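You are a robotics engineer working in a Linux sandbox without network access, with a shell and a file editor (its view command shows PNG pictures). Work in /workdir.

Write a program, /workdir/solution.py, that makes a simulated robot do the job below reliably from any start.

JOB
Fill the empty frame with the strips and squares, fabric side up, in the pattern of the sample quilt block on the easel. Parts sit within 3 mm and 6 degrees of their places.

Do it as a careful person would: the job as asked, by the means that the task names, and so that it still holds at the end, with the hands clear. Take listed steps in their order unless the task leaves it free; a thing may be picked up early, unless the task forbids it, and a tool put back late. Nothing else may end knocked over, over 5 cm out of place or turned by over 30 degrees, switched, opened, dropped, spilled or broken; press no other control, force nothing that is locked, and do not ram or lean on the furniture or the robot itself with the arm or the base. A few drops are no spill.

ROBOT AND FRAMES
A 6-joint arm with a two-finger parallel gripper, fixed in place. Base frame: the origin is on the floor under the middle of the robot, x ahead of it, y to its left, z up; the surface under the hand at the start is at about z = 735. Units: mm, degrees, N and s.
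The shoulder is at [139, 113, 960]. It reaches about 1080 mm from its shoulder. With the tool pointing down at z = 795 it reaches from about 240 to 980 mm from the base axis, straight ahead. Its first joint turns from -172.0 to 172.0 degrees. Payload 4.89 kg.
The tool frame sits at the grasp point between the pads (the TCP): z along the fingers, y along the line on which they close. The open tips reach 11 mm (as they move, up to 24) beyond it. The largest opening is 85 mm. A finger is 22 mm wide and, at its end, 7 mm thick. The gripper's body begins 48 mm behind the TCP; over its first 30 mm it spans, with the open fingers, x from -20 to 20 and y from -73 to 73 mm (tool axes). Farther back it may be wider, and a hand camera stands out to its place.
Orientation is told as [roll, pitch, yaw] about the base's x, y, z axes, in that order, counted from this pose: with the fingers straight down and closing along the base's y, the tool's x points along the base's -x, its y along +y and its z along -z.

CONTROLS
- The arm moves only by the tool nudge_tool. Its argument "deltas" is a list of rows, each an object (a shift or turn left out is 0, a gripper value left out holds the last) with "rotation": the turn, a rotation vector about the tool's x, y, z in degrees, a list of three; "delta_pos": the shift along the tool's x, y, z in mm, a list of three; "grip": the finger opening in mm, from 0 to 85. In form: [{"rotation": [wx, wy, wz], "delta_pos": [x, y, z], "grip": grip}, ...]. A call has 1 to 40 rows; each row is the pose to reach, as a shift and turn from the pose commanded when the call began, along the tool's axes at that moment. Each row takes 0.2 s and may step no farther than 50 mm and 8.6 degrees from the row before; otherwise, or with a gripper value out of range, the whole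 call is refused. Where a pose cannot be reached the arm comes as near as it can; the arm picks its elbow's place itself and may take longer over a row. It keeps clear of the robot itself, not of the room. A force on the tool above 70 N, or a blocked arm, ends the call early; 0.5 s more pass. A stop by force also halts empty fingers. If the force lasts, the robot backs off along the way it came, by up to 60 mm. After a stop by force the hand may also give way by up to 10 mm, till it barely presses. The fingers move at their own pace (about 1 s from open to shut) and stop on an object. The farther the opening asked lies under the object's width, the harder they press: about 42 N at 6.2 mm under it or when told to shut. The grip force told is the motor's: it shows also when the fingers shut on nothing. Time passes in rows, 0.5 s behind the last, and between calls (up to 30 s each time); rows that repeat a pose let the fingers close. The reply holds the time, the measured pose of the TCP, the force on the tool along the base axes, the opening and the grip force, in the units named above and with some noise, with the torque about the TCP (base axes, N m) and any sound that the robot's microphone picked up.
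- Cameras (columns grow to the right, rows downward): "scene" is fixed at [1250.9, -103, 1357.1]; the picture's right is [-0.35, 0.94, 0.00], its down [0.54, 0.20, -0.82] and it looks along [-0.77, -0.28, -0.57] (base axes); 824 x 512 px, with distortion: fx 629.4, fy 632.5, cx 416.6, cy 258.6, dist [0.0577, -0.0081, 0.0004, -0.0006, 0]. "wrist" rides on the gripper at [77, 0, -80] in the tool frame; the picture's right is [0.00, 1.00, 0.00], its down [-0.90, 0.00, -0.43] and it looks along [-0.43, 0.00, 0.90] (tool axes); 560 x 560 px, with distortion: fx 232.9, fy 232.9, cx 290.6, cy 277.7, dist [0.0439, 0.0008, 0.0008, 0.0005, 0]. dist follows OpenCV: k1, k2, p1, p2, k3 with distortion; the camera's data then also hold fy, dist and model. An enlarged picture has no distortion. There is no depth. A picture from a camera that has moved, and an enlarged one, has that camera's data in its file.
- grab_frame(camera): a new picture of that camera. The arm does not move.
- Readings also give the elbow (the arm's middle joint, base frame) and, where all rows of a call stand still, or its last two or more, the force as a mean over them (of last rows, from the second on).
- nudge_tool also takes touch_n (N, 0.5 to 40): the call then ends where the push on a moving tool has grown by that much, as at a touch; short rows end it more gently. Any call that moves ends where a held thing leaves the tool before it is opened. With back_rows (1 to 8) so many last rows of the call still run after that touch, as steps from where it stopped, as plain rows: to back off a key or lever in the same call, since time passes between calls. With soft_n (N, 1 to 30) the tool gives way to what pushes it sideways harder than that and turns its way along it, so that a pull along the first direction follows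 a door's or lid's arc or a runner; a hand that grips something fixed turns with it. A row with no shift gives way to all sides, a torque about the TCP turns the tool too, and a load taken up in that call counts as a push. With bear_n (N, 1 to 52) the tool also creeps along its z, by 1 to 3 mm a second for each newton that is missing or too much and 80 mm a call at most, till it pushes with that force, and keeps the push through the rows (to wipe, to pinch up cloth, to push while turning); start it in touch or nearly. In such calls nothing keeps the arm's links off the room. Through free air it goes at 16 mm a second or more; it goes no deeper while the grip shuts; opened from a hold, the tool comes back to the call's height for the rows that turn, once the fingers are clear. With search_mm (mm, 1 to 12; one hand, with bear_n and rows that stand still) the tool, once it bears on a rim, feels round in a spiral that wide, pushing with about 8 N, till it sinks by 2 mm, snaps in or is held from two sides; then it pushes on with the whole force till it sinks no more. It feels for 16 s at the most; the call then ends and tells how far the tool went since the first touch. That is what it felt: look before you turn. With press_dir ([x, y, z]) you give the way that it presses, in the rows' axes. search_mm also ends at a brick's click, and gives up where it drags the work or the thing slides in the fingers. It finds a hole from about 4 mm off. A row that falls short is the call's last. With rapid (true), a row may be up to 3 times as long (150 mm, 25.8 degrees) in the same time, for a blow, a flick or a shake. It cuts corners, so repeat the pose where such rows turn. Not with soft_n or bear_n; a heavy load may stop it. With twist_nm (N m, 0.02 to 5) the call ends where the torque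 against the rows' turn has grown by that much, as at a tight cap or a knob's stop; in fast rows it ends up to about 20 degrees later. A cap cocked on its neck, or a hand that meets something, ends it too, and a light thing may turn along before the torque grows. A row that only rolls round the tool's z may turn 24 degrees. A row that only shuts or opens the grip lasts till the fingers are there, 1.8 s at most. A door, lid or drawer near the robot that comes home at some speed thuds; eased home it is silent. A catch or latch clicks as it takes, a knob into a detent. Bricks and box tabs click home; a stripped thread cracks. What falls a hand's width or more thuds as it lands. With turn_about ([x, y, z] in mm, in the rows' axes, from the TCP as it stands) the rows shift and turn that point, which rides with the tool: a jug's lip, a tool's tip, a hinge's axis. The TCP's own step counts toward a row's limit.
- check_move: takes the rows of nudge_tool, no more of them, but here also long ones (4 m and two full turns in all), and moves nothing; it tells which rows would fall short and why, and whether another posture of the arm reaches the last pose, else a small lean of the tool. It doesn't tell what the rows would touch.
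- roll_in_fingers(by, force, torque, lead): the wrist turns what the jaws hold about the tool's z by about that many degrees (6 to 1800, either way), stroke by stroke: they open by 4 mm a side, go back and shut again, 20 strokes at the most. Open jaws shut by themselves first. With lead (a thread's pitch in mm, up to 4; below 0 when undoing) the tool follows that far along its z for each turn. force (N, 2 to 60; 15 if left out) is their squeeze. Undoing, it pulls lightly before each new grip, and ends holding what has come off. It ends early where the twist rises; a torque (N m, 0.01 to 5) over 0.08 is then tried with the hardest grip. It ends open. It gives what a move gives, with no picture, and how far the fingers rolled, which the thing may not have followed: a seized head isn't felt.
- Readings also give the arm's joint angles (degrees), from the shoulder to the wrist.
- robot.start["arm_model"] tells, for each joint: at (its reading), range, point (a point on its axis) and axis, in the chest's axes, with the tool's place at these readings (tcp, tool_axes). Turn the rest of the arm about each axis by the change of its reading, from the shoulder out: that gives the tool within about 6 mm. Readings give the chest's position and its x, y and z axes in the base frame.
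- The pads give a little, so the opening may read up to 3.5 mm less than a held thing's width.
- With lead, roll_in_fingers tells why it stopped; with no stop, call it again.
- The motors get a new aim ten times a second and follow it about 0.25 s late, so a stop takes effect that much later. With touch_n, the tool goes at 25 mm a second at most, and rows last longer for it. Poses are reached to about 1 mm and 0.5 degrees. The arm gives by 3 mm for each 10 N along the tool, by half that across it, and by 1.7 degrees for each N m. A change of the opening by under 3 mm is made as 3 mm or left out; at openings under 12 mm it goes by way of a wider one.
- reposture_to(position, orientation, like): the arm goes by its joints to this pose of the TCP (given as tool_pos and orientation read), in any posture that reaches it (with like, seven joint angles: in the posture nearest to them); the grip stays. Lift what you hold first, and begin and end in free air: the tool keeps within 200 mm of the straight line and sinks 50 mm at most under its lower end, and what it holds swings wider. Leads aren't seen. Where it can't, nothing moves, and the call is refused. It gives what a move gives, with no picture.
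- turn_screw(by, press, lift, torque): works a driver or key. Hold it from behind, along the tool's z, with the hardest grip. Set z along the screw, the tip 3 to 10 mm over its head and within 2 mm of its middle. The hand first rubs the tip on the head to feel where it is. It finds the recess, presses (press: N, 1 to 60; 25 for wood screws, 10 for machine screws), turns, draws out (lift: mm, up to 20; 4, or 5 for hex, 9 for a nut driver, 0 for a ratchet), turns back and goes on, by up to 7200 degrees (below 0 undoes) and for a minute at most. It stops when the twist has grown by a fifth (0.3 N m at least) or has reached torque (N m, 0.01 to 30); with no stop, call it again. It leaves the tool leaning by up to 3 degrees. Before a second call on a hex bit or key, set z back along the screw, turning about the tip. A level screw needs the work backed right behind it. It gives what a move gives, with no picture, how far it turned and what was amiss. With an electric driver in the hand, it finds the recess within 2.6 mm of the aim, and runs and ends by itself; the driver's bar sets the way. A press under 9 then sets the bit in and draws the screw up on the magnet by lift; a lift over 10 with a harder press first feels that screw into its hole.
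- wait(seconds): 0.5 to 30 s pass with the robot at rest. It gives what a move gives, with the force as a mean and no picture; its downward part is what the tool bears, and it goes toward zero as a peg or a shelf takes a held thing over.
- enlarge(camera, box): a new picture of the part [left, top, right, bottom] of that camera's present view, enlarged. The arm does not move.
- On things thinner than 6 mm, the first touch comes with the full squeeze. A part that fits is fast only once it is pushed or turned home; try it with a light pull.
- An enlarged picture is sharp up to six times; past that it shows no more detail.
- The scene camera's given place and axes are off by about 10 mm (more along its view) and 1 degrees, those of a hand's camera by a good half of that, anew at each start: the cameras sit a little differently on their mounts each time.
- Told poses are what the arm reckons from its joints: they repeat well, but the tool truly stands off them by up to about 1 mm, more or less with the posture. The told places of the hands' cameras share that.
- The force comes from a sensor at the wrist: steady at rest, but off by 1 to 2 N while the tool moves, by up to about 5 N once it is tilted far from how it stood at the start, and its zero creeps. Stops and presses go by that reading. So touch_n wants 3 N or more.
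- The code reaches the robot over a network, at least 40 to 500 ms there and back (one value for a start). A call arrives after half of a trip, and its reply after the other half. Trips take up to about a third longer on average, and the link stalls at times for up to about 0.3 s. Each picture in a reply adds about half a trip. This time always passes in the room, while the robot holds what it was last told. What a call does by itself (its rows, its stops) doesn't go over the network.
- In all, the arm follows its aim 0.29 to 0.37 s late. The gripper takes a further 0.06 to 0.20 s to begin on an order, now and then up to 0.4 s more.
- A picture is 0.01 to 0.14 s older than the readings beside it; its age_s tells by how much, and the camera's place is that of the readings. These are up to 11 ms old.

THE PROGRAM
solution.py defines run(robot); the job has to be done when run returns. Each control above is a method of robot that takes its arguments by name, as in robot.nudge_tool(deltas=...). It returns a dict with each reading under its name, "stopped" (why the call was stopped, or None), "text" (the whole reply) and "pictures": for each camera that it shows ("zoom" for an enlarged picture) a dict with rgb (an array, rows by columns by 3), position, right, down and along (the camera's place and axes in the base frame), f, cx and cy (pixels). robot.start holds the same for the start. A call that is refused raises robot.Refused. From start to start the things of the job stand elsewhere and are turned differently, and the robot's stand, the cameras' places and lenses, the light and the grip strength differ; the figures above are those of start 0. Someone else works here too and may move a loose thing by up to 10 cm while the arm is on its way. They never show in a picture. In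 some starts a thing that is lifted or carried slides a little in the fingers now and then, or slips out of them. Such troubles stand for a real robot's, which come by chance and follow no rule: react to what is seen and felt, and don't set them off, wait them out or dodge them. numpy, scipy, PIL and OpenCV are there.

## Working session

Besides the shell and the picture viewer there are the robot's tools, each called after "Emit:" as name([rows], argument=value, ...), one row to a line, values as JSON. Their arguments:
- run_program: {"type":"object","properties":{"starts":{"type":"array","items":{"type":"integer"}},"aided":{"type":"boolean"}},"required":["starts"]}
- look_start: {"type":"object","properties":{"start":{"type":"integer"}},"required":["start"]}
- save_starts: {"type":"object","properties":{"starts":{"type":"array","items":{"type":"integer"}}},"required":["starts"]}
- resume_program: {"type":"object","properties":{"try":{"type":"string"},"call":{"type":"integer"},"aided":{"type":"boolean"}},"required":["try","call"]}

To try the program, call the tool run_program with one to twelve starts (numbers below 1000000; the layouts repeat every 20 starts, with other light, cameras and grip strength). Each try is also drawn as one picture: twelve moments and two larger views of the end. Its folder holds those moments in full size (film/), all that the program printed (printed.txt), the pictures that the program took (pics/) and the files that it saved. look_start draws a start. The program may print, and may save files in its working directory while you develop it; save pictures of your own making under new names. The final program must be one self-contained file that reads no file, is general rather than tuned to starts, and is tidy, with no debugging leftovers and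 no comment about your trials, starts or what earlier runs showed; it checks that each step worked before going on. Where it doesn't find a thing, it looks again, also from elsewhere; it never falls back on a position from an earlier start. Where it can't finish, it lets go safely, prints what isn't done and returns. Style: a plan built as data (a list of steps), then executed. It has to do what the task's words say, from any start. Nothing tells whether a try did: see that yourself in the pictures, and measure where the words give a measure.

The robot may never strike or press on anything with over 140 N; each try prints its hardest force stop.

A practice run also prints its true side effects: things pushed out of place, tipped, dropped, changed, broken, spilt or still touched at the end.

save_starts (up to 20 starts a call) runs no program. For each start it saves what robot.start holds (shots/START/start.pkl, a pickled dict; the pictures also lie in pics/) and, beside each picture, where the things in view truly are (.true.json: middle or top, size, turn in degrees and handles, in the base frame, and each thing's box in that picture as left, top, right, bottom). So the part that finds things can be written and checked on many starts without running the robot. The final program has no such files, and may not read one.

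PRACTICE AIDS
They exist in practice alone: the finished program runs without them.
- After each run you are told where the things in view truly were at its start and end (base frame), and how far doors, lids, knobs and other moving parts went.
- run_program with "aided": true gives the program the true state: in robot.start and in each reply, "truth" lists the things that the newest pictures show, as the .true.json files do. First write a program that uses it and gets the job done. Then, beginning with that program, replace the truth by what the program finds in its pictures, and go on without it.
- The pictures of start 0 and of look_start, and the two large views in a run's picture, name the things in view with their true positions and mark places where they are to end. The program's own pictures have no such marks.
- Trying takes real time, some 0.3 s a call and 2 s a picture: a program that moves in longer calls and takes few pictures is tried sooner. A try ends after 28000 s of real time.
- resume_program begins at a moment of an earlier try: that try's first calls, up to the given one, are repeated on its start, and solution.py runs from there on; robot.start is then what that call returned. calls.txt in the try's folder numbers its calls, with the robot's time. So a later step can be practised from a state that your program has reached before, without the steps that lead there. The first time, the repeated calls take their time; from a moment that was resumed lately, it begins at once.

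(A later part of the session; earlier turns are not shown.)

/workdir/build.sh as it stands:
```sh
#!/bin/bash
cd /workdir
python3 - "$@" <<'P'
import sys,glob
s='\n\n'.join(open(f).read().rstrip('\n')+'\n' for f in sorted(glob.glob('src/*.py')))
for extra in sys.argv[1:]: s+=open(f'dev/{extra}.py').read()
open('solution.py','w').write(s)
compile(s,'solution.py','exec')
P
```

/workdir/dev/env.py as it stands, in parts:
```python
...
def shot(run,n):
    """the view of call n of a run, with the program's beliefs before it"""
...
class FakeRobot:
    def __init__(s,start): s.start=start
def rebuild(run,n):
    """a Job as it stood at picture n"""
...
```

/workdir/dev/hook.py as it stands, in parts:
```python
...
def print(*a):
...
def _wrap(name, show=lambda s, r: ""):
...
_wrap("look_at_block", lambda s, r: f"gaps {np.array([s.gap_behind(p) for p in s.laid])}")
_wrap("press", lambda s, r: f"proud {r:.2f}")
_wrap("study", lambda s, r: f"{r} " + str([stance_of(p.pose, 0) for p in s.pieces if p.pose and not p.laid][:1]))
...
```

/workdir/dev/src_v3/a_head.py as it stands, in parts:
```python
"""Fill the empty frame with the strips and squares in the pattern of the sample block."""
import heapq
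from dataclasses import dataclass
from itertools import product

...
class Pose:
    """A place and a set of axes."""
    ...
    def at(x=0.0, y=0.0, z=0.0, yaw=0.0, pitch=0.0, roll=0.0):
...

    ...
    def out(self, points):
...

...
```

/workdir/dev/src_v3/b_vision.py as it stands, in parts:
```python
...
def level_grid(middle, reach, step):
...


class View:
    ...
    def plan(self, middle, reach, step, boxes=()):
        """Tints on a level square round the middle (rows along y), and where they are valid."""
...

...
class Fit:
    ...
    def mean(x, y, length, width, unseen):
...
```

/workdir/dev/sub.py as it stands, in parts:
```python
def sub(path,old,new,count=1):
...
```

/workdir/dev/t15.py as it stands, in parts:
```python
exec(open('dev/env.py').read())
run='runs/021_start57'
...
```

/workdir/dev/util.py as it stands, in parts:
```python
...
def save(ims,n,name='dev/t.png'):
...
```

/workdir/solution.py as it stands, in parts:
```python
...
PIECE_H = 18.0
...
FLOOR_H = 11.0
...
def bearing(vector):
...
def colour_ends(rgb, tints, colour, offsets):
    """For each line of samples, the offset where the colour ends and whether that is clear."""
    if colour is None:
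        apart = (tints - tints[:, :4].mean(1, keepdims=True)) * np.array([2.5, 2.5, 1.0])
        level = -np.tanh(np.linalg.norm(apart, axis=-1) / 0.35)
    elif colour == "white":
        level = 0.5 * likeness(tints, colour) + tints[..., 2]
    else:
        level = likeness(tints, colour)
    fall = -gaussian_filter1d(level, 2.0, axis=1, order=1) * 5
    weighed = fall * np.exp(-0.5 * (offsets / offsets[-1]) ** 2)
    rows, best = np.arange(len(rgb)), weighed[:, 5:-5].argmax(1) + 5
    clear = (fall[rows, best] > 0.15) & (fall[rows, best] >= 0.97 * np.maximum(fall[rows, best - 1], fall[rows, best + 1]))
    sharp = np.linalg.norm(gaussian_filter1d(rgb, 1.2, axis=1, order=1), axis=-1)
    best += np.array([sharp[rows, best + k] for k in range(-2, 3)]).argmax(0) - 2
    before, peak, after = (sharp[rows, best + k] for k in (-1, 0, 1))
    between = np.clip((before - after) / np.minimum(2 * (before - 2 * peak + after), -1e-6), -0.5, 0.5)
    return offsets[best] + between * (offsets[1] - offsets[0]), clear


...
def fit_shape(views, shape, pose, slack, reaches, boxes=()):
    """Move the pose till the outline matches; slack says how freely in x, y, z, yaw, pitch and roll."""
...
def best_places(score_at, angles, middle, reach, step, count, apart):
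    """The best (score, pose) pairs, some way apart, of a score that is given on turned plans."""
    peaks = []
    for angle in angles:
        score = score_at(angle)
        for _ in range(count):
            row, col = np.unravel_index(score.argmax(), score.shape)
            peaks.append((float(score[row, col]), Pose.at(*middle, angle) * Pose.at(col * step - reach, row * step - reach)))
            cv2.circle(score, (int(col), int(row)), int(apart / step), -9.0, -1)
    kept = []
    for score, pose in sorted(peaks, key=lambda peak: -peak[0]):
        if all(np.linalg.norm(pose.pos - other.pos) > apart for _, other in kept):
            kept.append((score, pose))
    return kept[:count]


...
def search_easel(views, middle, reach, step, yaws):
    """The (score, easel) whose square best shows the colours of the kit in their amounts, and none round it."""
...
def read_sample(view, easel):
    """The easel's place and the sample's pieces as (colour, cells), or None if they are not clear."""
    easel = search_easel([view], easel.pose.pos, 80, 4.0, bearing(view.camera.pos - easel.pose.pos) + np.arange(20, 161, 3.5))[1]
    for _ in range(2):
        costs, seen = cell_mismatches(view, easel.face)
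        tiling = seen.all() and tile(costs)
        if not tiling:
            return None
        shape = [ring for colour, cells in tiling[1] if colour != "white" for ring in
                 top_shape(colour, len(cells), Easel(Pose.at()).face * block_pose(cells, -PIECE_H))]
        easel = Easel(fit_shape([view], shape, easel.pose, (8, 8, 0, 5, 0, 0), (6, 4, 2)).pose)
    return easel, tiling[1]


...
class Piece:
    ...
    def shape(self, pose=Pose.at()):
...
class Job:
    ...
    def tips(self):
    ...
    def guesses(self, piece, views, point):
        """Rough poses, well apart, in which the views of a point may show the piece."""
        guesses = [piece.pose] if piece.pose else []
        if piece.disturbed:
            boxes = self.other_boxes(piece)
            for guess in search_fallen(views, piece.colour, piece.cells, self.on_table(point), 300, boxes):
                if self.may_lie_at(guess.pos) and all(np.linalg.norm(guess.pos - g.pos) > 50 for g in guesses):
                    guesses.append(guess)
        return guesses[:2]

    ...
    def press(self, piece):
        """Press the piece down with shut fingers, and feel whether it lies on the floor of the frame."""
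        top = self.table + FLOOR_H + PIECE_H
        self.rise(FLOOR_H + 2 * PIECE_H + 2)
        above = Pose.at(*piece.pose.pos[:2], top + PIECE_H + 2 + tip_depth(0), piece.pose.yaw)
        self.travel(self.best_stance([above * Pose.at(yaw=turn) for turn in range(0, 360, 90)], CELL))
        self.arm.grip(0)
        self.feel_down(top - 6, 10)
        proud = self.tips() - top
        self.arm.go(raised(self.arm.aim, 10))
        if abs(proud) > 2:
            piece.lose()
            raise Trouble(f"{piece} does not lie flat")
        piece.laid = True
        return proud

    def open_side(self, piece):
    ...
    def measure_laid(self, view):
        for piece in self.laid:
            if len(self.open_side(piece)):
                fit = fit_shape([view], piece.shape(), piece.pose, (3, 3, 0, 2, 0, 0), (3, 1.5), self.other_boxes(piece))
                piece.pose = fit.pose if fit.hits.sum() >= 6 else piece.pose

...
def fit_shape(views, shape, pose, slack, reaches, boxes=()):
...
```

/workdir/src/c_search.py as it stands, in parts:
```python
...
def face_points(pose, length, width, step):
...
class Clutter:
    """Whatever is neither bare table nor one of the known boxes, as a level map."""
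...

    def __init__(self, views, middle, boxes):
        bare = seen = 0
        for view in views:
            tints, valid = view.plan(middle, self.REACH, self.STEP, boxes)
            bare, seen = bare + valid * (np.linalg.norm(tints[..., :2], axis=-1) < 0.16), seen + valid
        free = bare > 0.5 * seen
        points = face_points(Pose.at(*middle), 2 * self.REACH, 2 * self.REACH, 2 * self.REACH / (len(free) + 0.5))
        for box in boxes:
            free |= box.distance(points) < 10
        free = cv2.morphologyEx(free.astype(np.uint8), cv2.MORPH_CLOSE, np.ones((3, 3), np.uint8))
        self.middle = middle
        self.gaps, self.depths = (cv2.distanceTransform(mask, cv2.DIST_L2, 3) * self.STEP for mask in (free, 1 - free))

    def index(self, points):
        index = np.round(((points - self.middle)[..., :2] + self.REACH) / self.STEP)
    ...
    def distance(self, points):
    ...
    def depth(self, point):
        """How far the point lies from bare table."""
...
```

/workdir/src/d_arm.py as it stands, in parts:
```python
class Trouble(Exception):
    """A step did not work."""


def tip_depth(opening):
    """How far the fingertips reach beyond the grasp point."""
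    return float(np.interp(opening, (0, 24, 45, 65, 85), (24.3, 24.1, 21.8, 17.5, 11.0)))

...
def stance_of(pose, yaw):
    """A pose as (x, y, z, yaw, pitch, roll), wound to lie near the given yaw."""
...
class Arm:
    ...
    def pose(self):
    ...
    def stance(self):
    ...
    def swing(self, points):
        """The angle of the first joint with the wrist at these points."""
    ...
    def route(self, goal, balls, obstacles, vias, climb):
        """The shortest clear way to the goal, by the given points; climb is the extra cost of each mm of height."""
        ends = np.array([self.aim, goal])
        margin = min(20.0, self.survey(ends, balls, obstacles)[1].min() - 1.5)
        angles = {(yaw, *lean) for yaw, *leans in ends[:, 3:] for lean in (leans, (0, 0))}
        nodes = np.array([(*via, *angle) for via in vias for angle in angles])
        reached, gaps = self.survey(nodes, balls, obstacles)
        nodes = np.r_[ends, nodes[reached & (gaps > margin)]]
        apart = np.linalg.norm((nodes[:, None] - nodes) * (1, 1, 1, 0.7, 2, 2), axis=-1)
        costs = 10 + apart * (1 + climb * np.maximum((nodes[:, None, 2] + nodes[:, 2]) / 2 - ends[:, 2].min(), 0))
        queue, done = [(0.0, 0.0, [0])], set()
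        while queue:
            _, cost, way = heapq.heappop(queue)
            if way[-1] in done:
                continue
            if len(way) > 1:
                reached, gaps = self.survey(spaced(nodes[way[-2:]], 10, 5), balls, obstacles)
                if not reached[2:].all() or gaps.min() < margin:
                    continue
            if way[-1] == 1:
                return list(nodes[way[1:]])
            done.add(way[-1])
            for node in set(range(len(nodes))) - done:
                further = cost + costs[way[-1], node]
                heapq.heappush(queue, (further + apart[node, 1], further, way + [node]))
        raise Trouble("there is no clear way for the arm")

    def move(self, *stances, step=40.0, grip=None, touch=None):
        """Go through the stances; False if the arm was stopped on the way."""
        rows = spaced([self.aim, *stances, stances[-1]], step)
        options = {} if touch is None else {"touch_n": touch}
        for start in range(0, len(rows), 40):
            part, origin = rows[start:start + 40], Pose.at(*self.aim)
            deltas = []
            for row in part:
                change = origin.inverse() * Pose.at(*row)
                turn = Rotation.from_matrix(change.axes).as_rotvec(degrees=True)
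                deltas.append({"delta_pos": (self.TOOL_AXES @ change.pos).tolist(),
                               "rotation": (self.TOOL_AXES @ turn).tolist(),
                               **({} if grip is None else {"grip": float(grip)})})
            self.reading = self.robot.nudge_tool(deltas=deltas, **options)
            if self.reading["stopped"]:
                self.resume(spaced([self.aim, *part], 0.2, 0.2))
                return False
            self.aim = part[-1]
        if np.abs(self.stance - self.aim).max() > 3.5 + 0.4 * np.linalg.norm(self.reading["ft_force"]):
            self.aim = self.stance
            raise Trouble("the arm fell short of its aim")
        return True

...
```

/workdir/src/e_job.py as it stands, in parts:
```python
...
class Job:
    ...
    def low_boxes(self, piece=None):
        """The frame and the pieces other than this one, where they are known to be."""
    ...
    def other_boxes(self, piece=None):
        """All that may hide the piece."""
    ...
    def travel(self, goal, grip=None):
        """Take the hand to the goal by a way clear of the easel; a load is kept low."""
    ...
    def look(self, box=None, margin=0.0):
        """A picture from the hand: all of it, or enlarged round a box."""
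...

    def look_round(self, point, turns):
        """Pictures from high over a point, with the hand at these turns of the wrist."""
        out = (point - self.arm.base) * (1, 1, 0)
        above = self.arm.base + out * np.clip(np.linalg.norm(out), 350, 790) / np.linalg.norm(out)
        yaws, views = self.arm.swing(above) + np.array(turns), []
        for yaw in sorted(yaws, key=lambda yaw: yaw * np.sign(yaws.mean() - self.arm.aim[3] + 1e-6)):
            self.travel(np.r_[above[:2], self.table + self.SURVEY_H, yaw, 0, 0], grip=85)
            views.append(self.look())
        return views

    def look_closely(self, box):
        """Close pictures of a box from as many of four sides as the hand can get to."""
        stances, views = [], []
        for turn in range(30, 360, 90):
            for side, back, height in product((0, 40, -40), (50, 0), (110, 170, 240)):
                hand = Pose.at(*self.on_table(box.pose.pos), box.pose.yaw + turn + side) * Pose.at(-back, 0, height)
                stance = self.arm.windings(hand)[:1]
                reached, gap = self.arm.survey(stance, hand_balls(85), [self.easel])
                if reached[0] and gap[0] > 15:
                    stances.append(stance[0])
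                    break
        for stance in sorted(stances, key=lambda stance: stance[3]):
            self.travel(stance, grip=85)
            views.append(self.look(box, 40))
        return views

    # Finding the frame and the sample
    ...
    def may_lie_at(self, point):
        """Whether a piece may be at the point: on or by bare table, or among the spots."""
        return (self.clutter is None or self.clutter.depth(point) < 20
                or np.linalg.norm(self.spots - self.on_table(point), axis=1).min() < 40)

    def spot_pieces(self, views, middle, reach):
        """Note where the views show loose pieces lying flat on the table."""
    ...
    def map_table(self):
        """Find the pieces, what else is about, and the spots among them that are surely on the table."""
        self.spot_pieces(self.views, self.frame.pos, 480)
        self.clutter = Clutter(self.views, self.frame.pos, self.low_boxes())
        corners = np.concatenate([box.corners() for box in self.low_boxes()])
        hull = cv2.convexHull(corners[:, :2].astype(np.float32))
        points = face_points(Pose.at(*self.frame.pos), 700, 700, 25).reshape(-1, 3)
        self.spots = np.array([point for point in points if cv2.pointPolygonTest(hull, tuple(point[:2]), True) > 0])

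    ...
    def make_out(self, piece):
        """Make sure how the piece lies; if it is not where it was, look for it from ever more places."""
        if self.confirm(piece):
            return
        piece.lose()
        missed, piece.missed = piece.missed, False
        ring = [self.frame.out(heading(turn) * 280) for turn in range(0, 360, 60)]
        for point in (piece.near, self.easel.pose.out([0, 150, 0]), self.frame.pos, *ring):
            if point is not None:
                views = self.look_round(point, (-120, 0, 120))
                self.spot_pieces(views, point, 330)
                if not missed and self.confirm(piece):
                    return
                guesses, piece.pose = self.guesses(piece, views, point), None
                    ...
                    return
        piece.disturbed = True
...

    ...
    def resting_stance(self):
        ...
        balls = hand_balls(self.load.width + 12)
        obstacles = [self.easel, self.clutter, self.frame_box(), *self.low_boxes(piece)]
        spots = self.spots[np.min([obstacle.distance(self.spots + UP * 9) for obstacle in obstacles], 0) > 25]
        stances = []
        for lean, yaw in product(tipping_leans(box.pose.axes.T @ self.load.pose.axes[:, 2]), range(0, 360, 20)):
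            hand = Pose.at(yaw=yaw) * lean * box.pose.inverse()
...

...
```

View /workdir/dev/t.png

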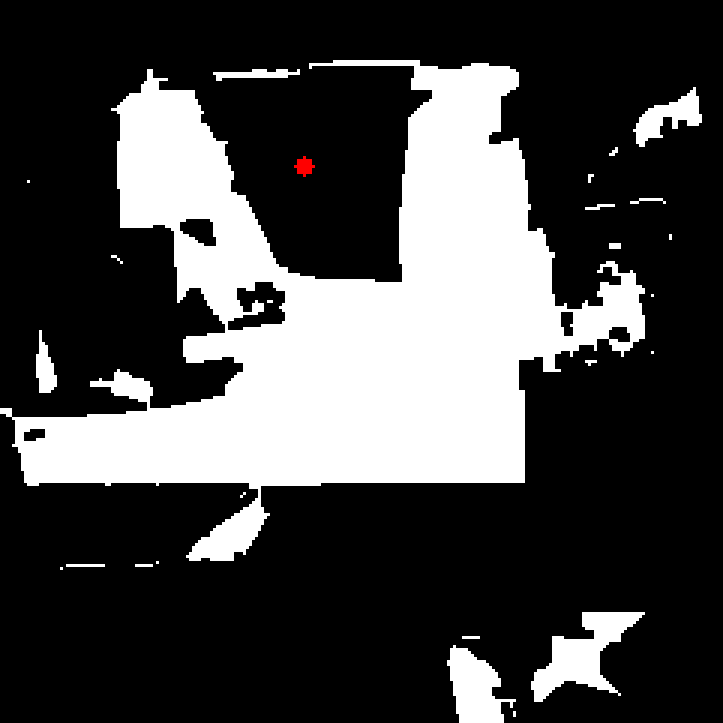

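```bash
cd /workdir; cp -r src dev/src_v4; cat dev/sub.py; cat > /tmp/p1.py <<'P'
exec(open('/workdir/dev/sub.py').read())
sub(C,'''    def __init__(self, views, middle, boxes):
        bare = seen = 0
        for view in views:
            tints, valid = view.plan(middle, self.REACH, self.STEP, boxes)
            bare, seen = bare + valid * (np.linalg.norm(tints[..., :2], axis=-1) < 0.16), seen + valid
        free = bare > 0.5 * seen
        points = face_points(Pose.at(*middle), 2 * self.REACH, 2 * self.REACH, 2 * self.REACH / (len(free) + 0.5))
        for box in boxes:
            free |= box.distance(points) < 10
        free = cv2.morphologyEx(free.astype(np.uint8), cv2.MORPH_CLOSE, np.ones((3, 3), np.uint8))
        self.middle = middle
        self.gaps, self.depths = (cv2.distanceTransform(mask, cv2.DIST_L2, 3) * self.STEP for mask in (free, 1 - free))
''','''    def __init__(self, views, middle, boxes):
        self.middle, self.votes, points = middle, 0, level_grid(middle, self.REACH, self.STEP)
        self.known = np.any([box.distance(points) < 10 for box in boxes], axis=0)
        self.add(views, boxes)

    def add(self, views, boxes):
        """Count in what more views show; a place that none has shown counts as taken."""
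        for view in views:
            tints, valid = view.plan(self.middle, self.REACH, self.STEP, boxes)
            self.votes = self.votes + valid * np.sign(0.16 - np.linalg.norm(tints[..., :2], axis=-1))
        free = ((self.votes > 0) | self.known).astype(np.uint8)
        free = cv2.morphologyEx(free, cv2.MORPH_CLOSE, np.ones((3, 3), np.uint8))
        self.gaps, self.depths = (cv2.distanceTransform(mask, cv2.DIST_L2, 3) * self.STEP for mask in (free, 1 - free))
''')
sub(J,"Clutter(self.views, self.frame.pos, self.low_boxes())","Clutter(self.views, self.frame.pos, self.other_boxes())")
sub(J,'''                views = self.look_round(point, (-120, 0, 120))
                self.spot_pieces''','''                views = self.look_round(point, (-120, 0, 120))
                self.clutter.add(views, self.other_boxes())
                self.spot_pieces''')
sub(D,'''    """A step did not work."""
''','''    """A step did not work."""


class OutOfReach(Trouble):
    """The arm cannot get to where it was sent."""
''')
sub(D,'raise Trouble("there is no clear way','raise OutOfReach("there is no clear way')
sub(D,'raise Trouble("the arm fell short','raise OutOfReach("the arm fell short')
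sub(A,"import heapq\n","import heapq\nfrom contextlib import suppress\n")
sub(J,'''    def look_round(self, point, turns):''','''    def look_from(self, stance, box=None, margin=0.0):
        """A picture from the stance, or from as near to it as the arm gets."""
        with suppress(OutOfReach):
            self.travel(stance, grip=85)
        return self.look(box, margin)

    def look_round(self, point, turns):''')
sub(J,'''np.clip(np.linalg.norm(out), 350, 790) / np.linalg.norm(out)
        yaws, views = self.arm.swing(above) + np.array(turns), []
        for yaw in sorted(yaws, key=lambda yaw: yaw * np.sign(yaws.mean() - self.arm.aim[3] + 1e-6)):
            self.travel(np.r_[above[:2], self.table + self.SURVEY_H, yaw, 0, 0], grip=85)
            views.append(self.look())
        return views
''','''np.clip(np.linalg.norm(out), 400, 790) / np.linalg.norm(out)
        yaws = self.arm.swing(above) + np.array(turns)
        yaws = yaws if yaws.mean() > self.arm.aim[3] else yaws[::-1]
        return [self.look_from(np.r_[above[:2], self.table + self.SURVEY_H, yaw, 0, 0]) for yaw in yaws]
''')
sub(J,'''        stances, views = [], []
        for turn in range(30, 360, 90):''','''        stances = []
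        for turn in range(30, 360, 90):''')
sub(J,'''        for stance in sorted(stances, key=lambda stance: stance[3]):
            self.travel(stance, grip=85)
            views.append(self.look(box, 40))
        return views
''','''        return [self.look_from(stance, box, 40) for stance in sorted(stances, key=lambda stance: stance[3])]
''')
P
python3 /tmp/p1.py; cat > dev/t23.py <<'P'
exec(open('dev/env.py').read())
from PIL import Image
run='runs/024_start26'
j=rebuild(run,175)
p=np.array([284,794,j.table])
ims=[np.dstack([(j.clutter.gaps>0)*255]*3).astype(np.uint8)]
vs=[shot(run,n)[0] for n in (175,177,179)]
j.clutter.add(vs,j.other_boxes())
print('depth',j.clutter.depth(p), 'may', j.may_lie_at(p))
j.spot_pieces(vs,j.easel.pose.out([0,150,0]),330)
for q in j.pieces:
    if not q.laid: print(q, q.pose and stance_of(q.pose,0).round(1))
ims.append(np.dstack([(j.clutter.gaps>0)*255]*3).astype(np.uint8))
for im in ims:
    r,c=j.clutter.index(p); cv2.circle(im,(int(c),int(r)),1,(255,0,0),-1)
Image.fromarray(cv2.resize(np.hstack(ims)[::-1],None,fx=2,fy=2,interpolation=cv2.INTER_NEAREST)).save('dev/t.png')
P
python3 dev/t23.py; ./build.sh hook
```

```text
def sub(path,old,new,count=1):
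    path='/workdir/'+path; s=open(path).read(); assert old in s,(path,old[:70]); open(path,'w').write(s.replace(old,new,count))
def between(path,a,b,new):
    path='/workdir/'+path; s=open(path).read(); i=s.index(a); j=s.index(b,i); open(path,'w').write(s[:i]+new+s[j:])
A,B,C,D,J='src/a_head.py','src/b_vision.py','src/c_search.py','src/d_arm.py','src/e_job.py'
depth 16.3965 may True
the pink strip of 3 cells [284.  794.7 734.8 147.6   0.    0. ]
the blue strip of 3 cells [270.1 332.9 734.8   6.4   0.    0. ]
the teal strip of 2 cells [186.2 416.4 734.8 136.1   0.    0. ]
the yellow strip of 2 cells [524.1 554.  734.8  -4.8   0.    0. ]
the red square [500.8 327.8 734.8  -4.    0.    0. ]
the white square [387.7 313.8 734.8  27.6   0.    0. ]
```

View /workdir/dev/t.png

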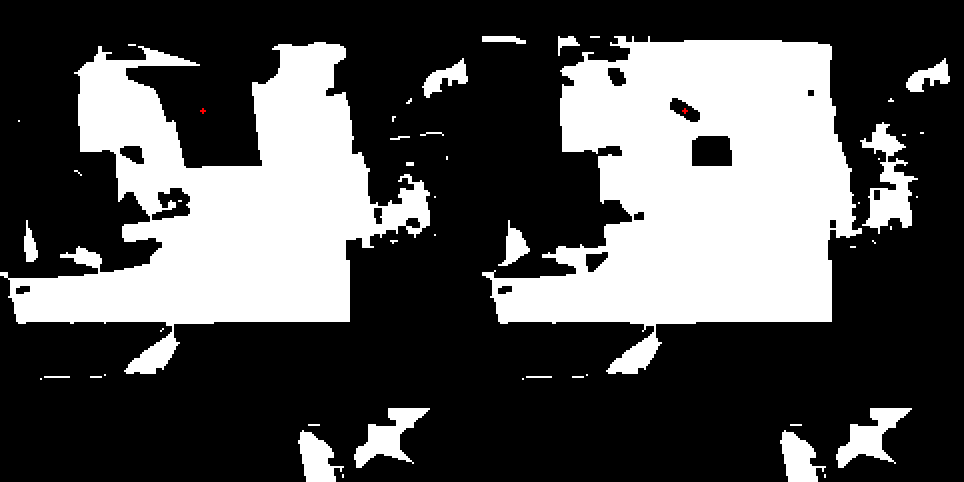

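```bash
cd /workdir; cat > /tmp/p2.py <<'P'
exec(open('/workdir/dev/sub.py').read())
sub(C,'''        self.middle, self.votes, points = middle, 0, level_grid(middle, self.REACH, self.STEP)
        self.known = np.any([box.distance(points) < 10 for box in boxes], axis=0)
        self.add(views, boxes)

    def add(self, views, boxes):
        """Count in what more views show; a place that none has shown counts as taken."""
''','''        self.middle, self.votes, self.known = middle, 0, False
        self.add(views, boxes)

    def add(self, views, boxes):
        """Count in more views and known boxes; a place that no view has shown counts as taken."""
        points = level_grid(self.middle, self.REACH, self.STEP)
        self.known |= np.any([box.distance(points) < 10 for box in boxes], axis=0)
''')
sub(J,"self.clutter.depth(point) < 20","self.clutter.depth(point) < 30")
sub(J,'''*self.low_boxes(piece)]
        for distance, turn, aside''','''*self.low_boxes(piece)]
        self.clutter.add([], [box])
        for distance, turn, aside''')
P
python3 /tmp/p2.py; python3 dev/t23.py; ./build.sh hook; cat dev/judge.py
```

```text
depth 16.3965 may True
the pink strip of 3 cells [284.  794.7 734.8 147.6   0.    0. ]
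the blue strip of 3 cells [270.1 332.9 734.8   6.4   0.    0. ]
the teal strip of 2 cells [186.2 416.4 734.8 136.1   0.    0. ]
the yellow strip of 2 cells [524.1 554.  734.8  -4.8   0.    0. ]
the red square [500.8 327.8 734.8  -4.    0.    0. ]
the white square [387.7 313.8 734.8  27.6   0.    0. ]
"""summary of runs"""
import sys,glob,re,numpy as np
np.set_printoptions(suppress=True,linewidth=200,precision=1)
for d in sorted(glob.glob(f'runs/{sys.argv[1]}_*')):
    L=open(d+'/log.txt').read().split('\n')
    gaps=[max(map(float,re.search(r'\[(.*)\]',l)[1].split())) for l in L if l.startswith('< look_at_block')]
    proud=[float(l.split()[3]) for l in L if l.startswith('< press')]
    F=[];ins=False
    for l in L:
        if l.startswith('> '): ins=l.startswith('> aim_at')
        if ins and ' T ' in l: F.append(float(re.search(r'F \[(.*?)\]',l)[1].split(',')[2]))
    ev={}
    for l in L:
        m=re.match(r'> (study the|set_aside|refind|recover|shove|push|look_round)',l)
        if m: ev[m[1]]=ev.get(m[1],0)+1
    pr=[float(l.split()[1]) for l in L if l.startswith('  print')]
    print(d[5:],ev,'gap',np.array(gaps).max(initial=-9).round(1),'proud',np.abs(proud).max(initial=0).round(1),'Fz',np.sort(F)[-3:],'print',min(pr,default=0))
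    for l in L:
        if (l.startswith('!!') and 'is laid' not in l) or 'Error' in l: print('     ',l[3:110])
    if len(sys.argv)>2: print('   ',np.array(gaps),np.array(F))
```

Emit:
run_program(starts=[26,46,40,42,44,48,49,50], aided=true)

```text
start 26: the program ran to its end; ended at 666 s after 327 calls; force stops 0; side effects: none; picture: runs/025_start26/film.png
truly, at the start (base frame, mm): empty frame middle [377.0, 469.0, 744.0], turned -5.0 degrees; red square middle [500.0, 327.0, 744.0], turned -94.0 degrees; white square middle [387.0, 313.0, 744.0], turned -63.0 degrees; yellow short strip middle [523.0, 552.0, 744.0], turned 175.0 degrees; teal short strip middle [185.0, 416.0, 744.0], turned -44.0 degrees; blue short strip middle [269.0, 333.0, 744.0], turned -174.0 degrees; pink short strip middle [284.0, 794.0, 744.0], turned -33.0 degrees; orange strip middle [137.0, 590.0, 744.0], turned -64.0 degrees; green strip middle [537.0, 420.0, 744.0], turned 177.0 degrees; purple long strip middle [515.0, 702.0, 744.0], turned 35.0 degrees; yellow long strip middle [620.0, 482.0, 744.0], turned -91.0 degrees; pink long strip middle [160.0, 499.0, 744.0], turned 9.0 degrees; quilt block sample middle [344.0, 660.0, 830.0], turned 2.0 degrees
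truly, at the end (base frame, mm): empty frame middle [377.0, 470.0, 744.0], turned -5.0 degrees; red square middle [364.0, 459.0, 755.0], turned -94.0 degrees; white square middle [367.0, 484.0, 755.0], turned -95.0 degrees; yellow short strip middle [390.0, 470.0, 755.0], turned 85.0 degrees; teal short strip middle [374.0, 434.0, 755.0], turned -5.0 degrees; blue short strip middle [340.0, 461.0, 755.0], turned -95.0 degrees; pink short strip middle [368.0, 508.0, 755.0], turned -5.0 degrees; orange strip middle [414.0, 468.0, 755.0], turned -95.0 degrees; green strip middle [372.0, 410.0, 755.0], turned 175.0 degrees; purple long strip middle [316.0, 463.0, 755.0], turned 85.0 degrees; yellow long strip middle [370.0, 532.0, 755.0], turned -5.0 degrees; pink long strip middle [438.0, 466.0, 755.0], turned -95.0 degrees; quilt block sample middle [344.0, 660.0, 830.0], turned 2.0 degrees
truly, parts that move: star punch lever turns from 0 (shut) to 54 (open) degrees: -0 at the start, -0 to -0 on the way, -0 at the end
The block is laid.

start 46: the program ran to its end; ended at 694 s after 332 calls; force stops 0; side effects: none; picture: runs/025_start46/film.png
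truly, at the start (base frame, mm): empty frame middle [377.0, 469.0, 744.0], turned -5.0 degrees; red square middle [500.0, 327.0, 744.0], turned -94.0 degrees; white square middle [387.0, 313.0, 744.0], turned -63.0 degrees; yellow short strip middle [523.0, 552.0, 744.0], turned 175.0 degrees; teal short strip middle [185.0, 416.0, 744.0], turned -44.0 degrees; blue short strip middle [269.0, 333.0, 744.0], turned -174.0 degrees; pink short strip middle [284.0, 794.0, 744.0], turned -33.0 degrees; orange strip middle [137.0, 590.0, 744.0], turned -64.0 degrees; green strip middle [537.0, 420.0, 744.0], turned 177.0 degrees; purple long strip middle [515.0, 702.0, 744.0], turned 35.0 degrees; yellow long strip middle [620.0, 482.0, 744.0], turned -91.0 degrees; pink long strip middle [160.0, 499.0, 744.0], turned 9.0 degrees; quilt block sample middle [344.0, 660.0, 830.0], turned 2.0 degrees; lantern roof middle [10.0, 615.0, 761.0], turned 4.0 degrees; battery tea light middle [-30.0, 435.0, 753.0], turned 0.0 degrees
truly, at the end (base frame, mm): empty frame middle [377.0, 469.0, 744.0], turned -5.0 degrees; red square middle [364.0, 457.0, 755.0], turned -95.0 degrees; white square middle [366.0, 481.0, 755.0], turned -95.0 degrees; yellow short strip middle [389.0, 467.0, 755.0], turned 85.0 degrees; teal short strip middle [374.0, 432.0, 755.0], turned -5.0 degrees; blue short strip middle [339.0, 459.0, 755.0], turned -95.0 degrees; pink short strip middle [367.0, 506.0, 755.0], turned -5.0 degrees; orange strip middle [413.0, 465.0, 755.0], turned -95.0 degrees; green strip middle [371.0, 408.0, 755.0], turned 175.0 degrees; purple long strip middle [315.0, 461.0, 755.0], turned 85.0 degrees; yellow long strip middle [370.0, 530.0, 755.0], turned -5.0 degrees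; pink long strip middle [437.0, 464.0, 755.0], turned -95.0 degrees; quilt block sample middle [344.0, 660.0, 830.0], turned 2.0 degrees
truly, parts that move: star punch lever turns from 0 (shut) to 54 (open) degrees: -0 at the start, -0 to -0 on the way, -0 at the end
The block is laid.

start 40: the program ran to its end; ended at 778 s after 373 calls; force stops 0; side effects: none; picture: runs/025_start40/film.png
truly, at the start (base frame, mm): empty frame middle [515.0, -435.0, 744.0], turned 173.0 degrees; red square middle [608.0, -293.0, 744.0], turned 29.0 degrees; white square middle [749.0, -647.0, 744.0], turned -110.0 degrees; yellow short strip middle [357.0, -322.0, 744.0], turned -23.0 degrees; teal short strip middle [665.0, -472.0, 744.0], turned -145.0 degrees; blue short strip middle [755.0, -453.0, 744.0], turned -33.0 degrees; pink short strip middle [759.0, -544.0, 744.0], turned 153.0 degrees; orange strip middle [753.0, -341.0, 744.0], turned -176.0 degrees; green strip middle [504.0, -282.0, 744.0], turned 135.0 degrees; purple long strip middle [399.0, -623.0, 744.0], turned 141.0 degrees; yellow long strip middle [340.0, -424.0, 744.0], turned -91.0 degrees; pink long strip middle [756.0, -294.0, 744.0], turned -180.0 degrees; quilt block sample middle [579.0, -674.0, 830.0], turned 174.0 degrees
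truly, at the end (base frame, mm): empty frame middle [516.0, -435.0, 744.0], turned 172.0 degrees; red square middle [529.0, -424.0, 755.0], turned -8.0 degrees; white square middle [526.0, -448.0, 755.0], turned -97.0 degrees; yellow short strip middle [503.0, -434.0, 755.0], turned 82.0 degrees; teal short strip middle [521.0, -399.0, 755.0], turned 172.0 degrees; blue short strip middle [554.0, -427.0, 755.0], turned -98.0 degrees; pink short strip middle [523.0, -473.0, 755.0], turned 172.0 degrees; orange strip middle [479.0, -431.0, 755.0], turned -98.0 degrees; green strip middle [523.0, -375.0, 755.0], turned 172.0 degrees; purple long strip middle [577.0, -430.0, 755.0], turned 82.0 degrees; yellow long strip middle [519.0, -496.0, 755.0], turned 172.0 degrees; pink long strip middle [456.0, -426.0, 755.0], turned -98.0 degrees; quilt block sample middle [579.0, -674.0, 830.0], turned 174.0 degrees
lay the teal strip of 2 cells: the arm was stopped: stopped in row 4: the held thing left the tool; 
The block is laid.

start 42: the program ran to its end; ended at 586 s after 316 calls; force stops 0; side effects: none; picture: runs/025_start42/film.png
truly, at the start (base frame, mm): empty frame middle [439.0, -411.0, 744.0], turned 93.0 degrees; red square middle [304.0, -504.0, 744.0], turned -143.0 degrees; white square middle [443.0, -542.0, 744.0], turned -51.0 degrees; yellow short strip middle [375.0, -540.0, 744.0], turned 147.0 degrees; teal short strip middle [630.0, -640.0, 744.0], turned -102.0 degrees; blue short strip middle [518.0, -575.0, 744.0], turned -99.0 degrees; pink short strip middle [617.0, -558.0, 744.0], turned -103.0 degrees; orange strip middle [652.0, -337.0, 744.0], turned 0.0 degrees; green strip middle [216.0, -489.0, 744.0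], turned 30.0 degrees; purple long strip middle [266.0, -592.0, 744.0], turned 49.0 degrees; yellow long strip middle [252.0, -411.0, 744.0], turned 164.0 degrees; pink long strip middle [623.0, -435.0, 744.0], turned -179.0 degrees
truly, at the end (base frame, mm): empty frame middle [439.0, -411.0, 744.0], turned 93.0 degrees; red square middle [450.0, -398.0, 755.0], turned -177.0 degrees; white square middle [452.0, -422.0, 755.0], turned -87.0 degrees; yellow short strip middle [426.0, -411.0, 755.0], turned -87.0 degrees; teal short strip middle [437.0, -374.0, 755.0], turned -177.0 degrees; blue short strip middle [475.0, -396.0, 755.0], turned -87.0 degrees; pink short strip middle [453.0, -447.0, 755.0], turned -177.0 degrees; orange strip middle [402.0, -413.0, 755.0], turned -87.0 degrees; green strip middle [436.0, -350.0, 755.0], turned 3.0 degrees; purple long strip middle [499.0, -395.0, 755.0], turned 93.0 degrees; yellow long strip middle [455.0, -471.0, 755.0], turned -177.0 degrees; pink long strip middle [378.0, -414.0, 755.0], turned -87.0 degrees; quilt block sample middle [423.0, -727.0, 830.0], turned -178.0 degrees
The block is laid.

start 44: the program ran to its end; ended at 708 s after 315 calls; force stops 0; side effects: none; picture: runs/025_start44/film.png
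truly, at the start (base frame, mm): empty frame middle [492.0, -406.0, 744.0], turned 174.0 degrees; red square middle [667.0, -285.0, 744.0], turned 11.0 degrees; white square middle [410.0, -275.0, 744.0], turned 75.0 degrees; yellow short strip middle [483.0, -562.0, 744.0], turned 20.0 degrees; teal short strip middle [698.0, -519.0, 744.0], turned 32.0 degrees; blue short strip middle [610.0, -568.0, 744.0], turned -140.0 degrees; pink short strip middle [758.0, -295.0, 744.0], turned -166.0 degrees; orange strip middle [499.0, -261.0, 744.0], turned -162.0 degrees; green strip middle [292.0, -286.0, 744.0], turned -47.0 degrees; purple long strip middle [378.0, -555.0, 744.0], turned -160.0 degrees; yellow long strip middle [306.0, -436.0, 744.0], turned 88.0 degrees; pink long strip middle [675.0, -461.0, 744.0], turned -176.0 degrees
truly, at the end (base frame, mm): empty frame middle [492.0, -406.0, 744.0], turned 174.0 degrees; red square middle [506.0, -395.0, 755.0], turned -6.0 degrees; white square middle [503.0, -420.0, 755.0], turned 84.0 degrees; yellow short strip middle [480.0, -405.0, 755.0], turned 84.0 degrees; teal short strip middle [496.0, -370.0, 755.0], turned -6.0 degrees; blue short strip middle [530.0, -398.0, 755.0], turned -96.0 degrees; pink short strip middle [501.0, -444.0, 755.0], turned 174.0 degrees; orange strip middle [456.0, -402.0, 755.0], turned -96.0 degrees; green strip middle [499.0, -346.0, 755.0], turned -6.0 degrees; purple long strip middle [554.0, -401.0, 755.0], turned -96.0 degrees; yellow long strip middle [498.0, -468.0, 755.0], turned 174.0 degrees; pink long strip middle [432.0, -400.0, 755.0], turned -96.0 degrees; quilt block sample middle [411.0, -711.0, 830.0], turned -162.0 degrees
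The block is laid.

start 48: the program ran to its end; ended at 726 s after 316 calls; force stops 0; side effects: none; picture: runs/025_start48/film.png
truly, at the start (base frame, mm): empty frame middle [368.0, -465.0, 744.0], turned -178.0 degrees; red square middle [251.0, -344.0, 744.0], turned -168.0 degrees; white square middle [405.0, -617.0, 744.0], turned -21.0 degrees; yellow short strip middle [557.0, -623.0, 744.0], turned 167.0 degrees; teal short strip middle [527.0, -551.0, 744.0], turned -43.0 degrees; blue short strip middle [528.0, -471.0, 744.0], turned 8.0 degrees; pink short strip middle [313.0, -624.0, 744.0], turned -40.0 degrees; orange strip middle [544.0, -324.0, 744.0], turned 115.0 degrees; green strip middle [409.0, -326.0, 744.0], turned 17.0 degrees; purple long strip middle [199.0, -636.0, 744.0], turned 114.0 degrees; yellow long strip middle [190.0, -363.0, 744.0], turned 73.0 degrees; pink long strip middle [664.0, -457.0, 744.0], turned -167.0 degrees; quilt block sample middle [365.0, -755.0, 830.0], turned 178.0 degrees
truly, at the end (base frame, mm): empty frame middle [366.0, -465.0, 744.0], turned -178.0 degrees; red square middle [379.0, -452.0, 755.0], turned -178.0 degrees; white square middle [378.0, -477.0, 755.0], turned 2.0 degrees; yellow short strip middle [354.0, -466.0, 755.0], turned 92.0 degrees; teal short strip middle [365.0, -429.0, 755.0], turned 2.0 degrees; blue short strip middle [403.0, -453.0, 755.0], turned 92.0 degrees; pink short strip middle [379.0, -501.0, 755.0], turned 2.0 degrees; orange strip middle [330.0, -466.0, 755.0], turned 92.0 degrees; green strip middle [365.0, -405.0, 755.0], turned 2.0 degrees; purple long strip middle [427.0, -451.0, 755.0], turned -88.0 degrees; yellow long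 strip middle [380.0, -525.0, 755.0], turned 2.0 degrees; pink long strip middle [306.0, -466.0, 755.0], turned -88.0 degrees; quilt block sample middle [365.0, -755.0, 830.0], turned 178.0 degrees
The block is laid.

start 49: the program ran to its end; ended at 580 s after 305 calls; force stops 0; side effects: none; picture: runs/025_start49/film.png
truly, at the start (base frame, mm): empty frame middle [363.0, -489.0, 744.0], turned 180.0 degrees; red square middle [325.0, -663.0, 744.0], turned -66.0 degrees; white square middle [286.0, -360.0, 744.0], turned 124.0 degrees; yellow short strip middle [459.0, -359.0, 744.0], turned 32.0 degrees; teal short strip middle [581.0, -549.0, 744.0], turned 100.0 degrees; blue short strip middle [516.0, -537.0, 744.0], turned -89.0 degrees; pink short strip middle [556.0, -649.0, 744.0], turned -177.0 degrees; orange strip middle [552.0, -417.0, 744.0], turned 164.0 degrees; green strip middle [173.0, -321.0, 744.0], turned 40.0 degrees; purple long strip middle [216.0, -714.0, 744.0], turned -120.0 degrees; yellow long strip middle [211.0, -492.0, 744.0], turned -64.0 degrees; pink long strip middle [683.0, -435.0, 744.0], turned 114.0 degrees; quilt block sample middle [372.0, -779.0, 830.0], turned -176.0 degrees
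truly, at the end (base frame, mm): empty frame middle [363.0, -489.0, 744.0], turned 179.0 degrees; red square middle [375.0, -477.0, 755.0], turned -90.0 degrees; white square middle [374.0, -502.0, 755.0], turned 89.0 degrees; yellow short strip middle [350.0, -489.0, 755.0], turned -91.0 degrees; teal short strip middle [363.0, -453.0, 755.0], turned 179.0 degrees; blue short strip middle [399.0, -477.0, 755.0], turned -91.0 degrees; pink short strip middle [374.0, -526.0, 755.0], turned 179.0 degrees; orange strip middle [326.0, -488.0, 755.0], turned -91.0 degrees; green strip middle [364.0, -429.0, 755.0], turned -1.0 degrees; purple long strip middle [423.0, -478.0, 755.0], turned -91.0 degrees; yellow long strip middle [374.0, -550.0, 755.0], turned -1.0 degrees; pink long strip middle [302.0, -489.0, 755.0], turned 89.0 degrees; quilt block sample middle [372.0, -779.0, 830.0], turned -176.0 degrees
The block is laid.

start 50: the program ran to its end; ended at 662 s after 328 calls; force stops 0; side effects: none; picture: runs/025_start50/film.png
truly, at the start (base frame, mm): empty frame middle [385.0, -576.0, 744.0], turned 171.0 degrees; red square middle [256.0, -603.0, 744.0], turned 145.0 degrees; white square middle [341.0, -439.0, 744.0], turned 6.0 degrees; yellow short strip middle [184.0, -442.0, 744.0], turned -167.0 degrees; teal short strip middle [481.0, -716.0, 744.0], turned 79.0 degrees; blue short strip middle [576.0, -473.0, 744.0], turned -8.0 degrees; pink short strip middle [610.0, -643.0, 744.0], turned 117.0 degrees; orange strip middle [675.0, -454.0, 744.0], turned -101.0 degrees; green strip middle [194.0, -561.0, 744.0], turned 93.0 degrees; purple long strip middle [206.0, -674.0, 744.0], turned 13.0 degrees; yellow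 long strip middle [192.0, -816.0, 744.0], turned -84.0 degrees; pink long strip middle [613.0, -559.0, 744.0], turned 179.0 degrees
truly, at the end (base frame, mm): empty frame middle [386.0, -576.0, 744.0], turned 171.0 degrees; red square middle [400.0, -565.0, 755.0], turned 171.0 degrees; white square middle [396.0, -590.0, 755.0], turned -9.0 degrees; yellow short strip middle [374.0, -574.0, 755.0], turned -99.0 degrees; teal short strip middle [392.0, -540.0, 755.0], turned -9.0 degrees; blue short strip middle [424.0, -570.0, 755.0], turned 81.0 degrees; pink short strip middle [392.0, -614.0, 755.0], turned 171.0 degrees; orange strip middle [350.0, -571.0, 755.0], turned -99.0 degrees; green strip middle [396.0, -516.0, 755.0], turned 171.0 degrees; purple long strip middle [448.0, -574.0, 755.0], turned 81.0 degrees; yellow long strip middle [388.0, -638.0, 755.0], turned -9.0 degrees; pink long strip middle [326.0, -566.0, 755.0], turned -99.0 degrees; quilt block sample middle [405.0, -853.0, 830.0], turned -165.0 degrees
The block is laid.
```

```bash
cd /workdir; python3 dev/judge.py 025; cat > /tmp/p3.py <<'P'
exec(open('/workdir/dev/sub.py').read())
sub(J,'''        piece.laid = True
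        return proud
''','''        piece.laid = True
''')
sub('dev/hook.py','''_wrap("press", lambda s, r: f"proud {r:.2f}")''','''_wrap("press", lambda s, r: f"proud {s.tips() - 10 - s.table - FLOOR_H - PIECE_H:.2f}")''')
P
python3 /tmp/p3.py; ./build.sh; awk 'length>120{print FILENAME":"FNR": "length}' solution.py; grep -n "#" solution.py; python3 - <<'P'
import ast,re,collections
s=open('/workdir/solution.py').read(); t=ast.parse(s)
names=collections.Counter(re.findall(r'[A-Za-z_]\w*',s))
for n in ast.walk(t):
    if isinstance(n,(ast.FunctionDef,ast.ClassDef)) and names[n.name]<2: print('unused',n.name)
    if isinstance(n,ast.Name) and isinstance(n.ctx,ast.Store) and names[n.id]<2: print('unused var',n.id)
    if isinstance(n,(ast.Import,ast.ImportFrom)):
        for a in n.names:
            if names[a.asname or a.name]<2: print('unused import',a.name)
    if isinstance(n,ast.FunctionDef):
        body=ast.unparse(n)
        c=collections.Counter(re.findall(r'[A-Za-z_]\w*',body))
        for m in ast.walk(n):
            if isinstance(m,ast.Name) and isinstance(m.ctx,ast.Store) and c[m.id]<2 and m.id!='_': print('local',n.name,m.id)
            if isinstance(m,ast.arg) and c[m.arg]<2 and m.arg!='self': print('arg',n.name,m.arg)
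P
grep -n "open(\|truth\|pickle" solution.py; wc solution.py
```

```text
025_start26 {'look_round': 2, 'push': 10, 'set_aside': 1, 'recover': 1} gap -0.1 proud 0.2 Fz [0.4 0.5 0.8] print 0.059
025_start40 {'look_round': 4, 'push': 10, 'recover': 2, 'study the': 1, 'set_aside': 2} gap -0.2 proud 0.2 Fz [0.8 0.8 0.8] print 0.057
      lay the teal strip of 2 cells: the arm was stopped: stopped in row 4: the held thing left the tool; the com
025_start42 {'look_round': 1, 'push': 10, 'recover': 1} gap -0.0 proud 0.5 Fz [-0.2 -0.1  0. ] print 0.058
025_start44 {'look_round': 1, 'push': 10, 'recover': 1} gap -0.2 proud 0.2 Fz [0.2 0.2 0.3] print 0.057
025_start46 {'look_round': 2, 'push': 10, 'set_aside': 1, 'recover': 1} gap -0.1 proud 0.4 Fz [0.5 0.6 0.9] print 0.059
025_start48 {'look_round': 1, 'push': 10, 'recover': 1} gap -0.0 proud 0.2 Fz [0.3 0.4 0.6] print 0.058
025_start49 {'look_round': 1, 'push': 10, 'recover': 1} gap -0.1 proud 0.1 Fz [0.1 0.2 0.4] print 0.058
025_start50 {'look_round': 1, 'push': 10, 'recover': 1} gap 0.0 proud 0.2 Fz [0.1 0.4 0.5] print 0.058
solution.py:340: 123
solution.py:461: 125
solution.py:784: 129
solution.py:1624: 121
13:# The kit, in mm.
30:# Tints are (log R/G, log G/B), counted from the tint of the table top.
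39:# A face is fabric if the motifs of a print cover more than this share of it.
1100:    # What is known
1133:    # Moving
1189:    # Looking
1232:    # Finding the frame and the sample
1317:    # Finding the pieces
1398:    # Taking up and putting aside
1529:    # Laying
unused run
unused __mul__
unused __str__
 1734 10175 84372 solution.py
```

View /workdir/runs/025_start26/film.png

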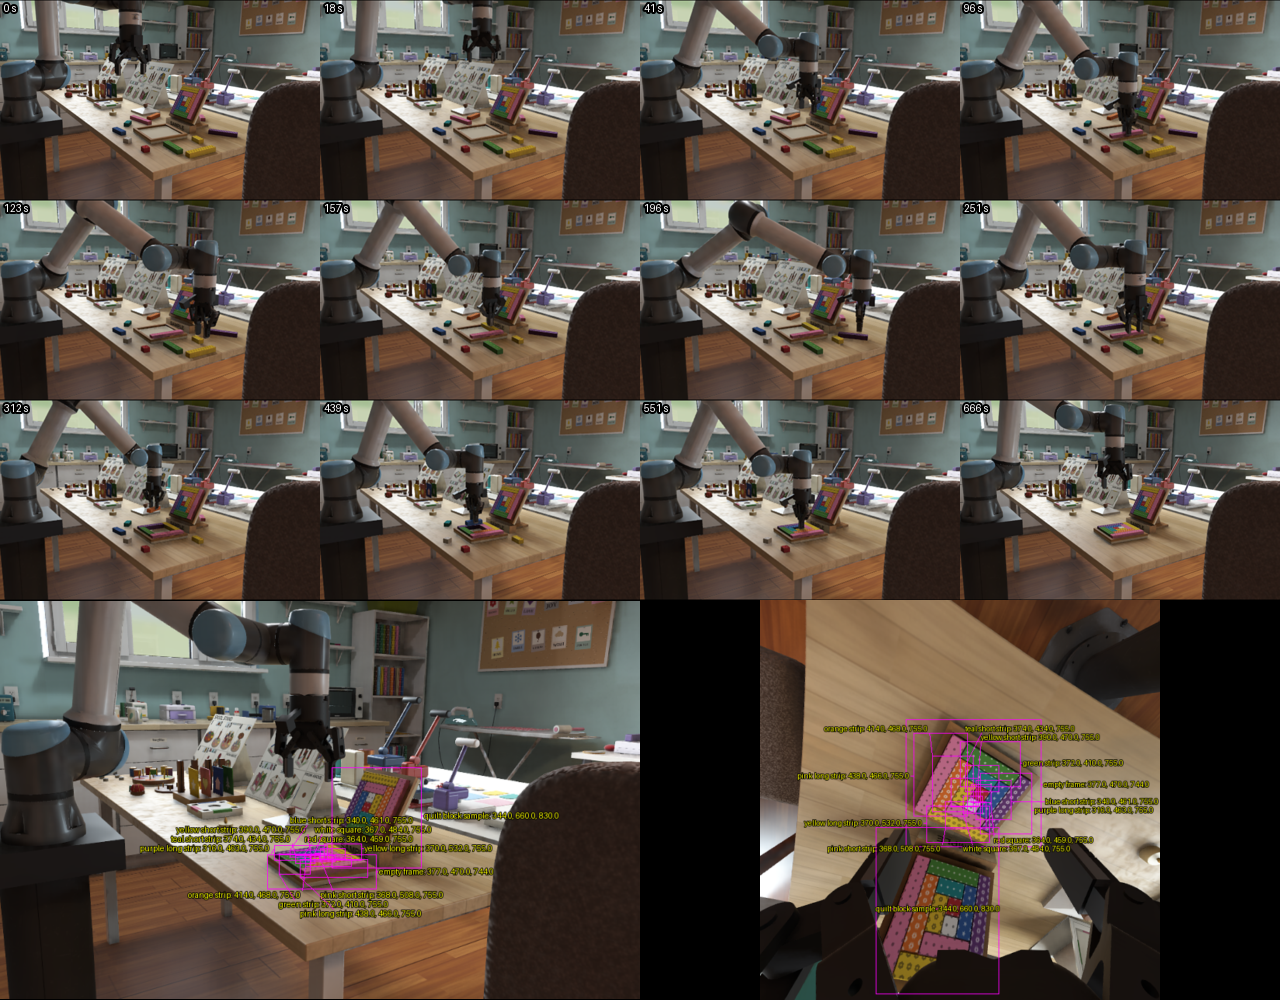

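```bash
cd /workdir; cat > /tmp/p4.py <<'P'
exec(open('/workdir/dev/sub.py').read())
sub(B,'''    clear = (fall[rows, best] > 0.15) & (fall[rows, best] >= 0.97 * np.maximum(fall[rows, best - 1], fall[rows, best + 1]))
''','''    beside = np.maximum(fall[rows, best - 1], fall[rows, best + 1])
    clear = (fall[rows, best] > 0.15) & (fall[rows, best] >= 0.97 * beside)
''')
sub(B,'''            peaks.append((float(score[row, col]), Pose.at(*middle, angle) * Pose.at(col * step - reach, row * step - reach)))
''','''            pose = Pose.at(*middle, angle) * Pose.at(col * step - reach, row * step - reach)
            peaks.append((float(score[row, col]), pose))
''')
sub(C,'''    easel = search_easel([view], easel.pose.pos, 80, 4.0, bearing(view.camera.pos - easel.pose.pos) + np.arange(20, 161, 3.5))[1]
''','''    yaws = bearing(view.camera.pos - easel.pose.pos) + np.arange(20, 161, 3.5)
    easel = search_easel([view], easel.pose.pos, 80, 4.0, yaws)[1]
''')
sub(J,'''                fit = fit_shape([view], piece.shape(), piece.pose, (3, 3, 0, 2, 0, 0), (3, 1.5), self.other_boxes(piece))
''','''                boxes = self.other_boxes(piece)
                fit = fit_shape([view], piece.shape(), piece.pose, (3, 3, 0, 2, 0, 0), (3, 1.5), boxes)
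''')
P
python3 /tmp/p4.py; ./build.sh; awk 'length>120{print FILENAME":"FNR": "length}' solution.py; tail -5 solution.py; cp -r src dev/src_v5; md5sum solution.py
```

```text
                           ("find the pieces", job.map_table)], 3)
    left = left or carry_out(job, [*((f"lay {piece}", job.lay, piece) for piece in job.pieces),
                                   ("check the block", job.check_block)], 8)
    left += carry_out(job, [("withdraw", job.withdraw)], 3)
    print("Not done: " + "; ".join(left) if left else "The block is laid.")
0f6dd5a72370c482e0c7e4eadbd3bc53  solution.py
```

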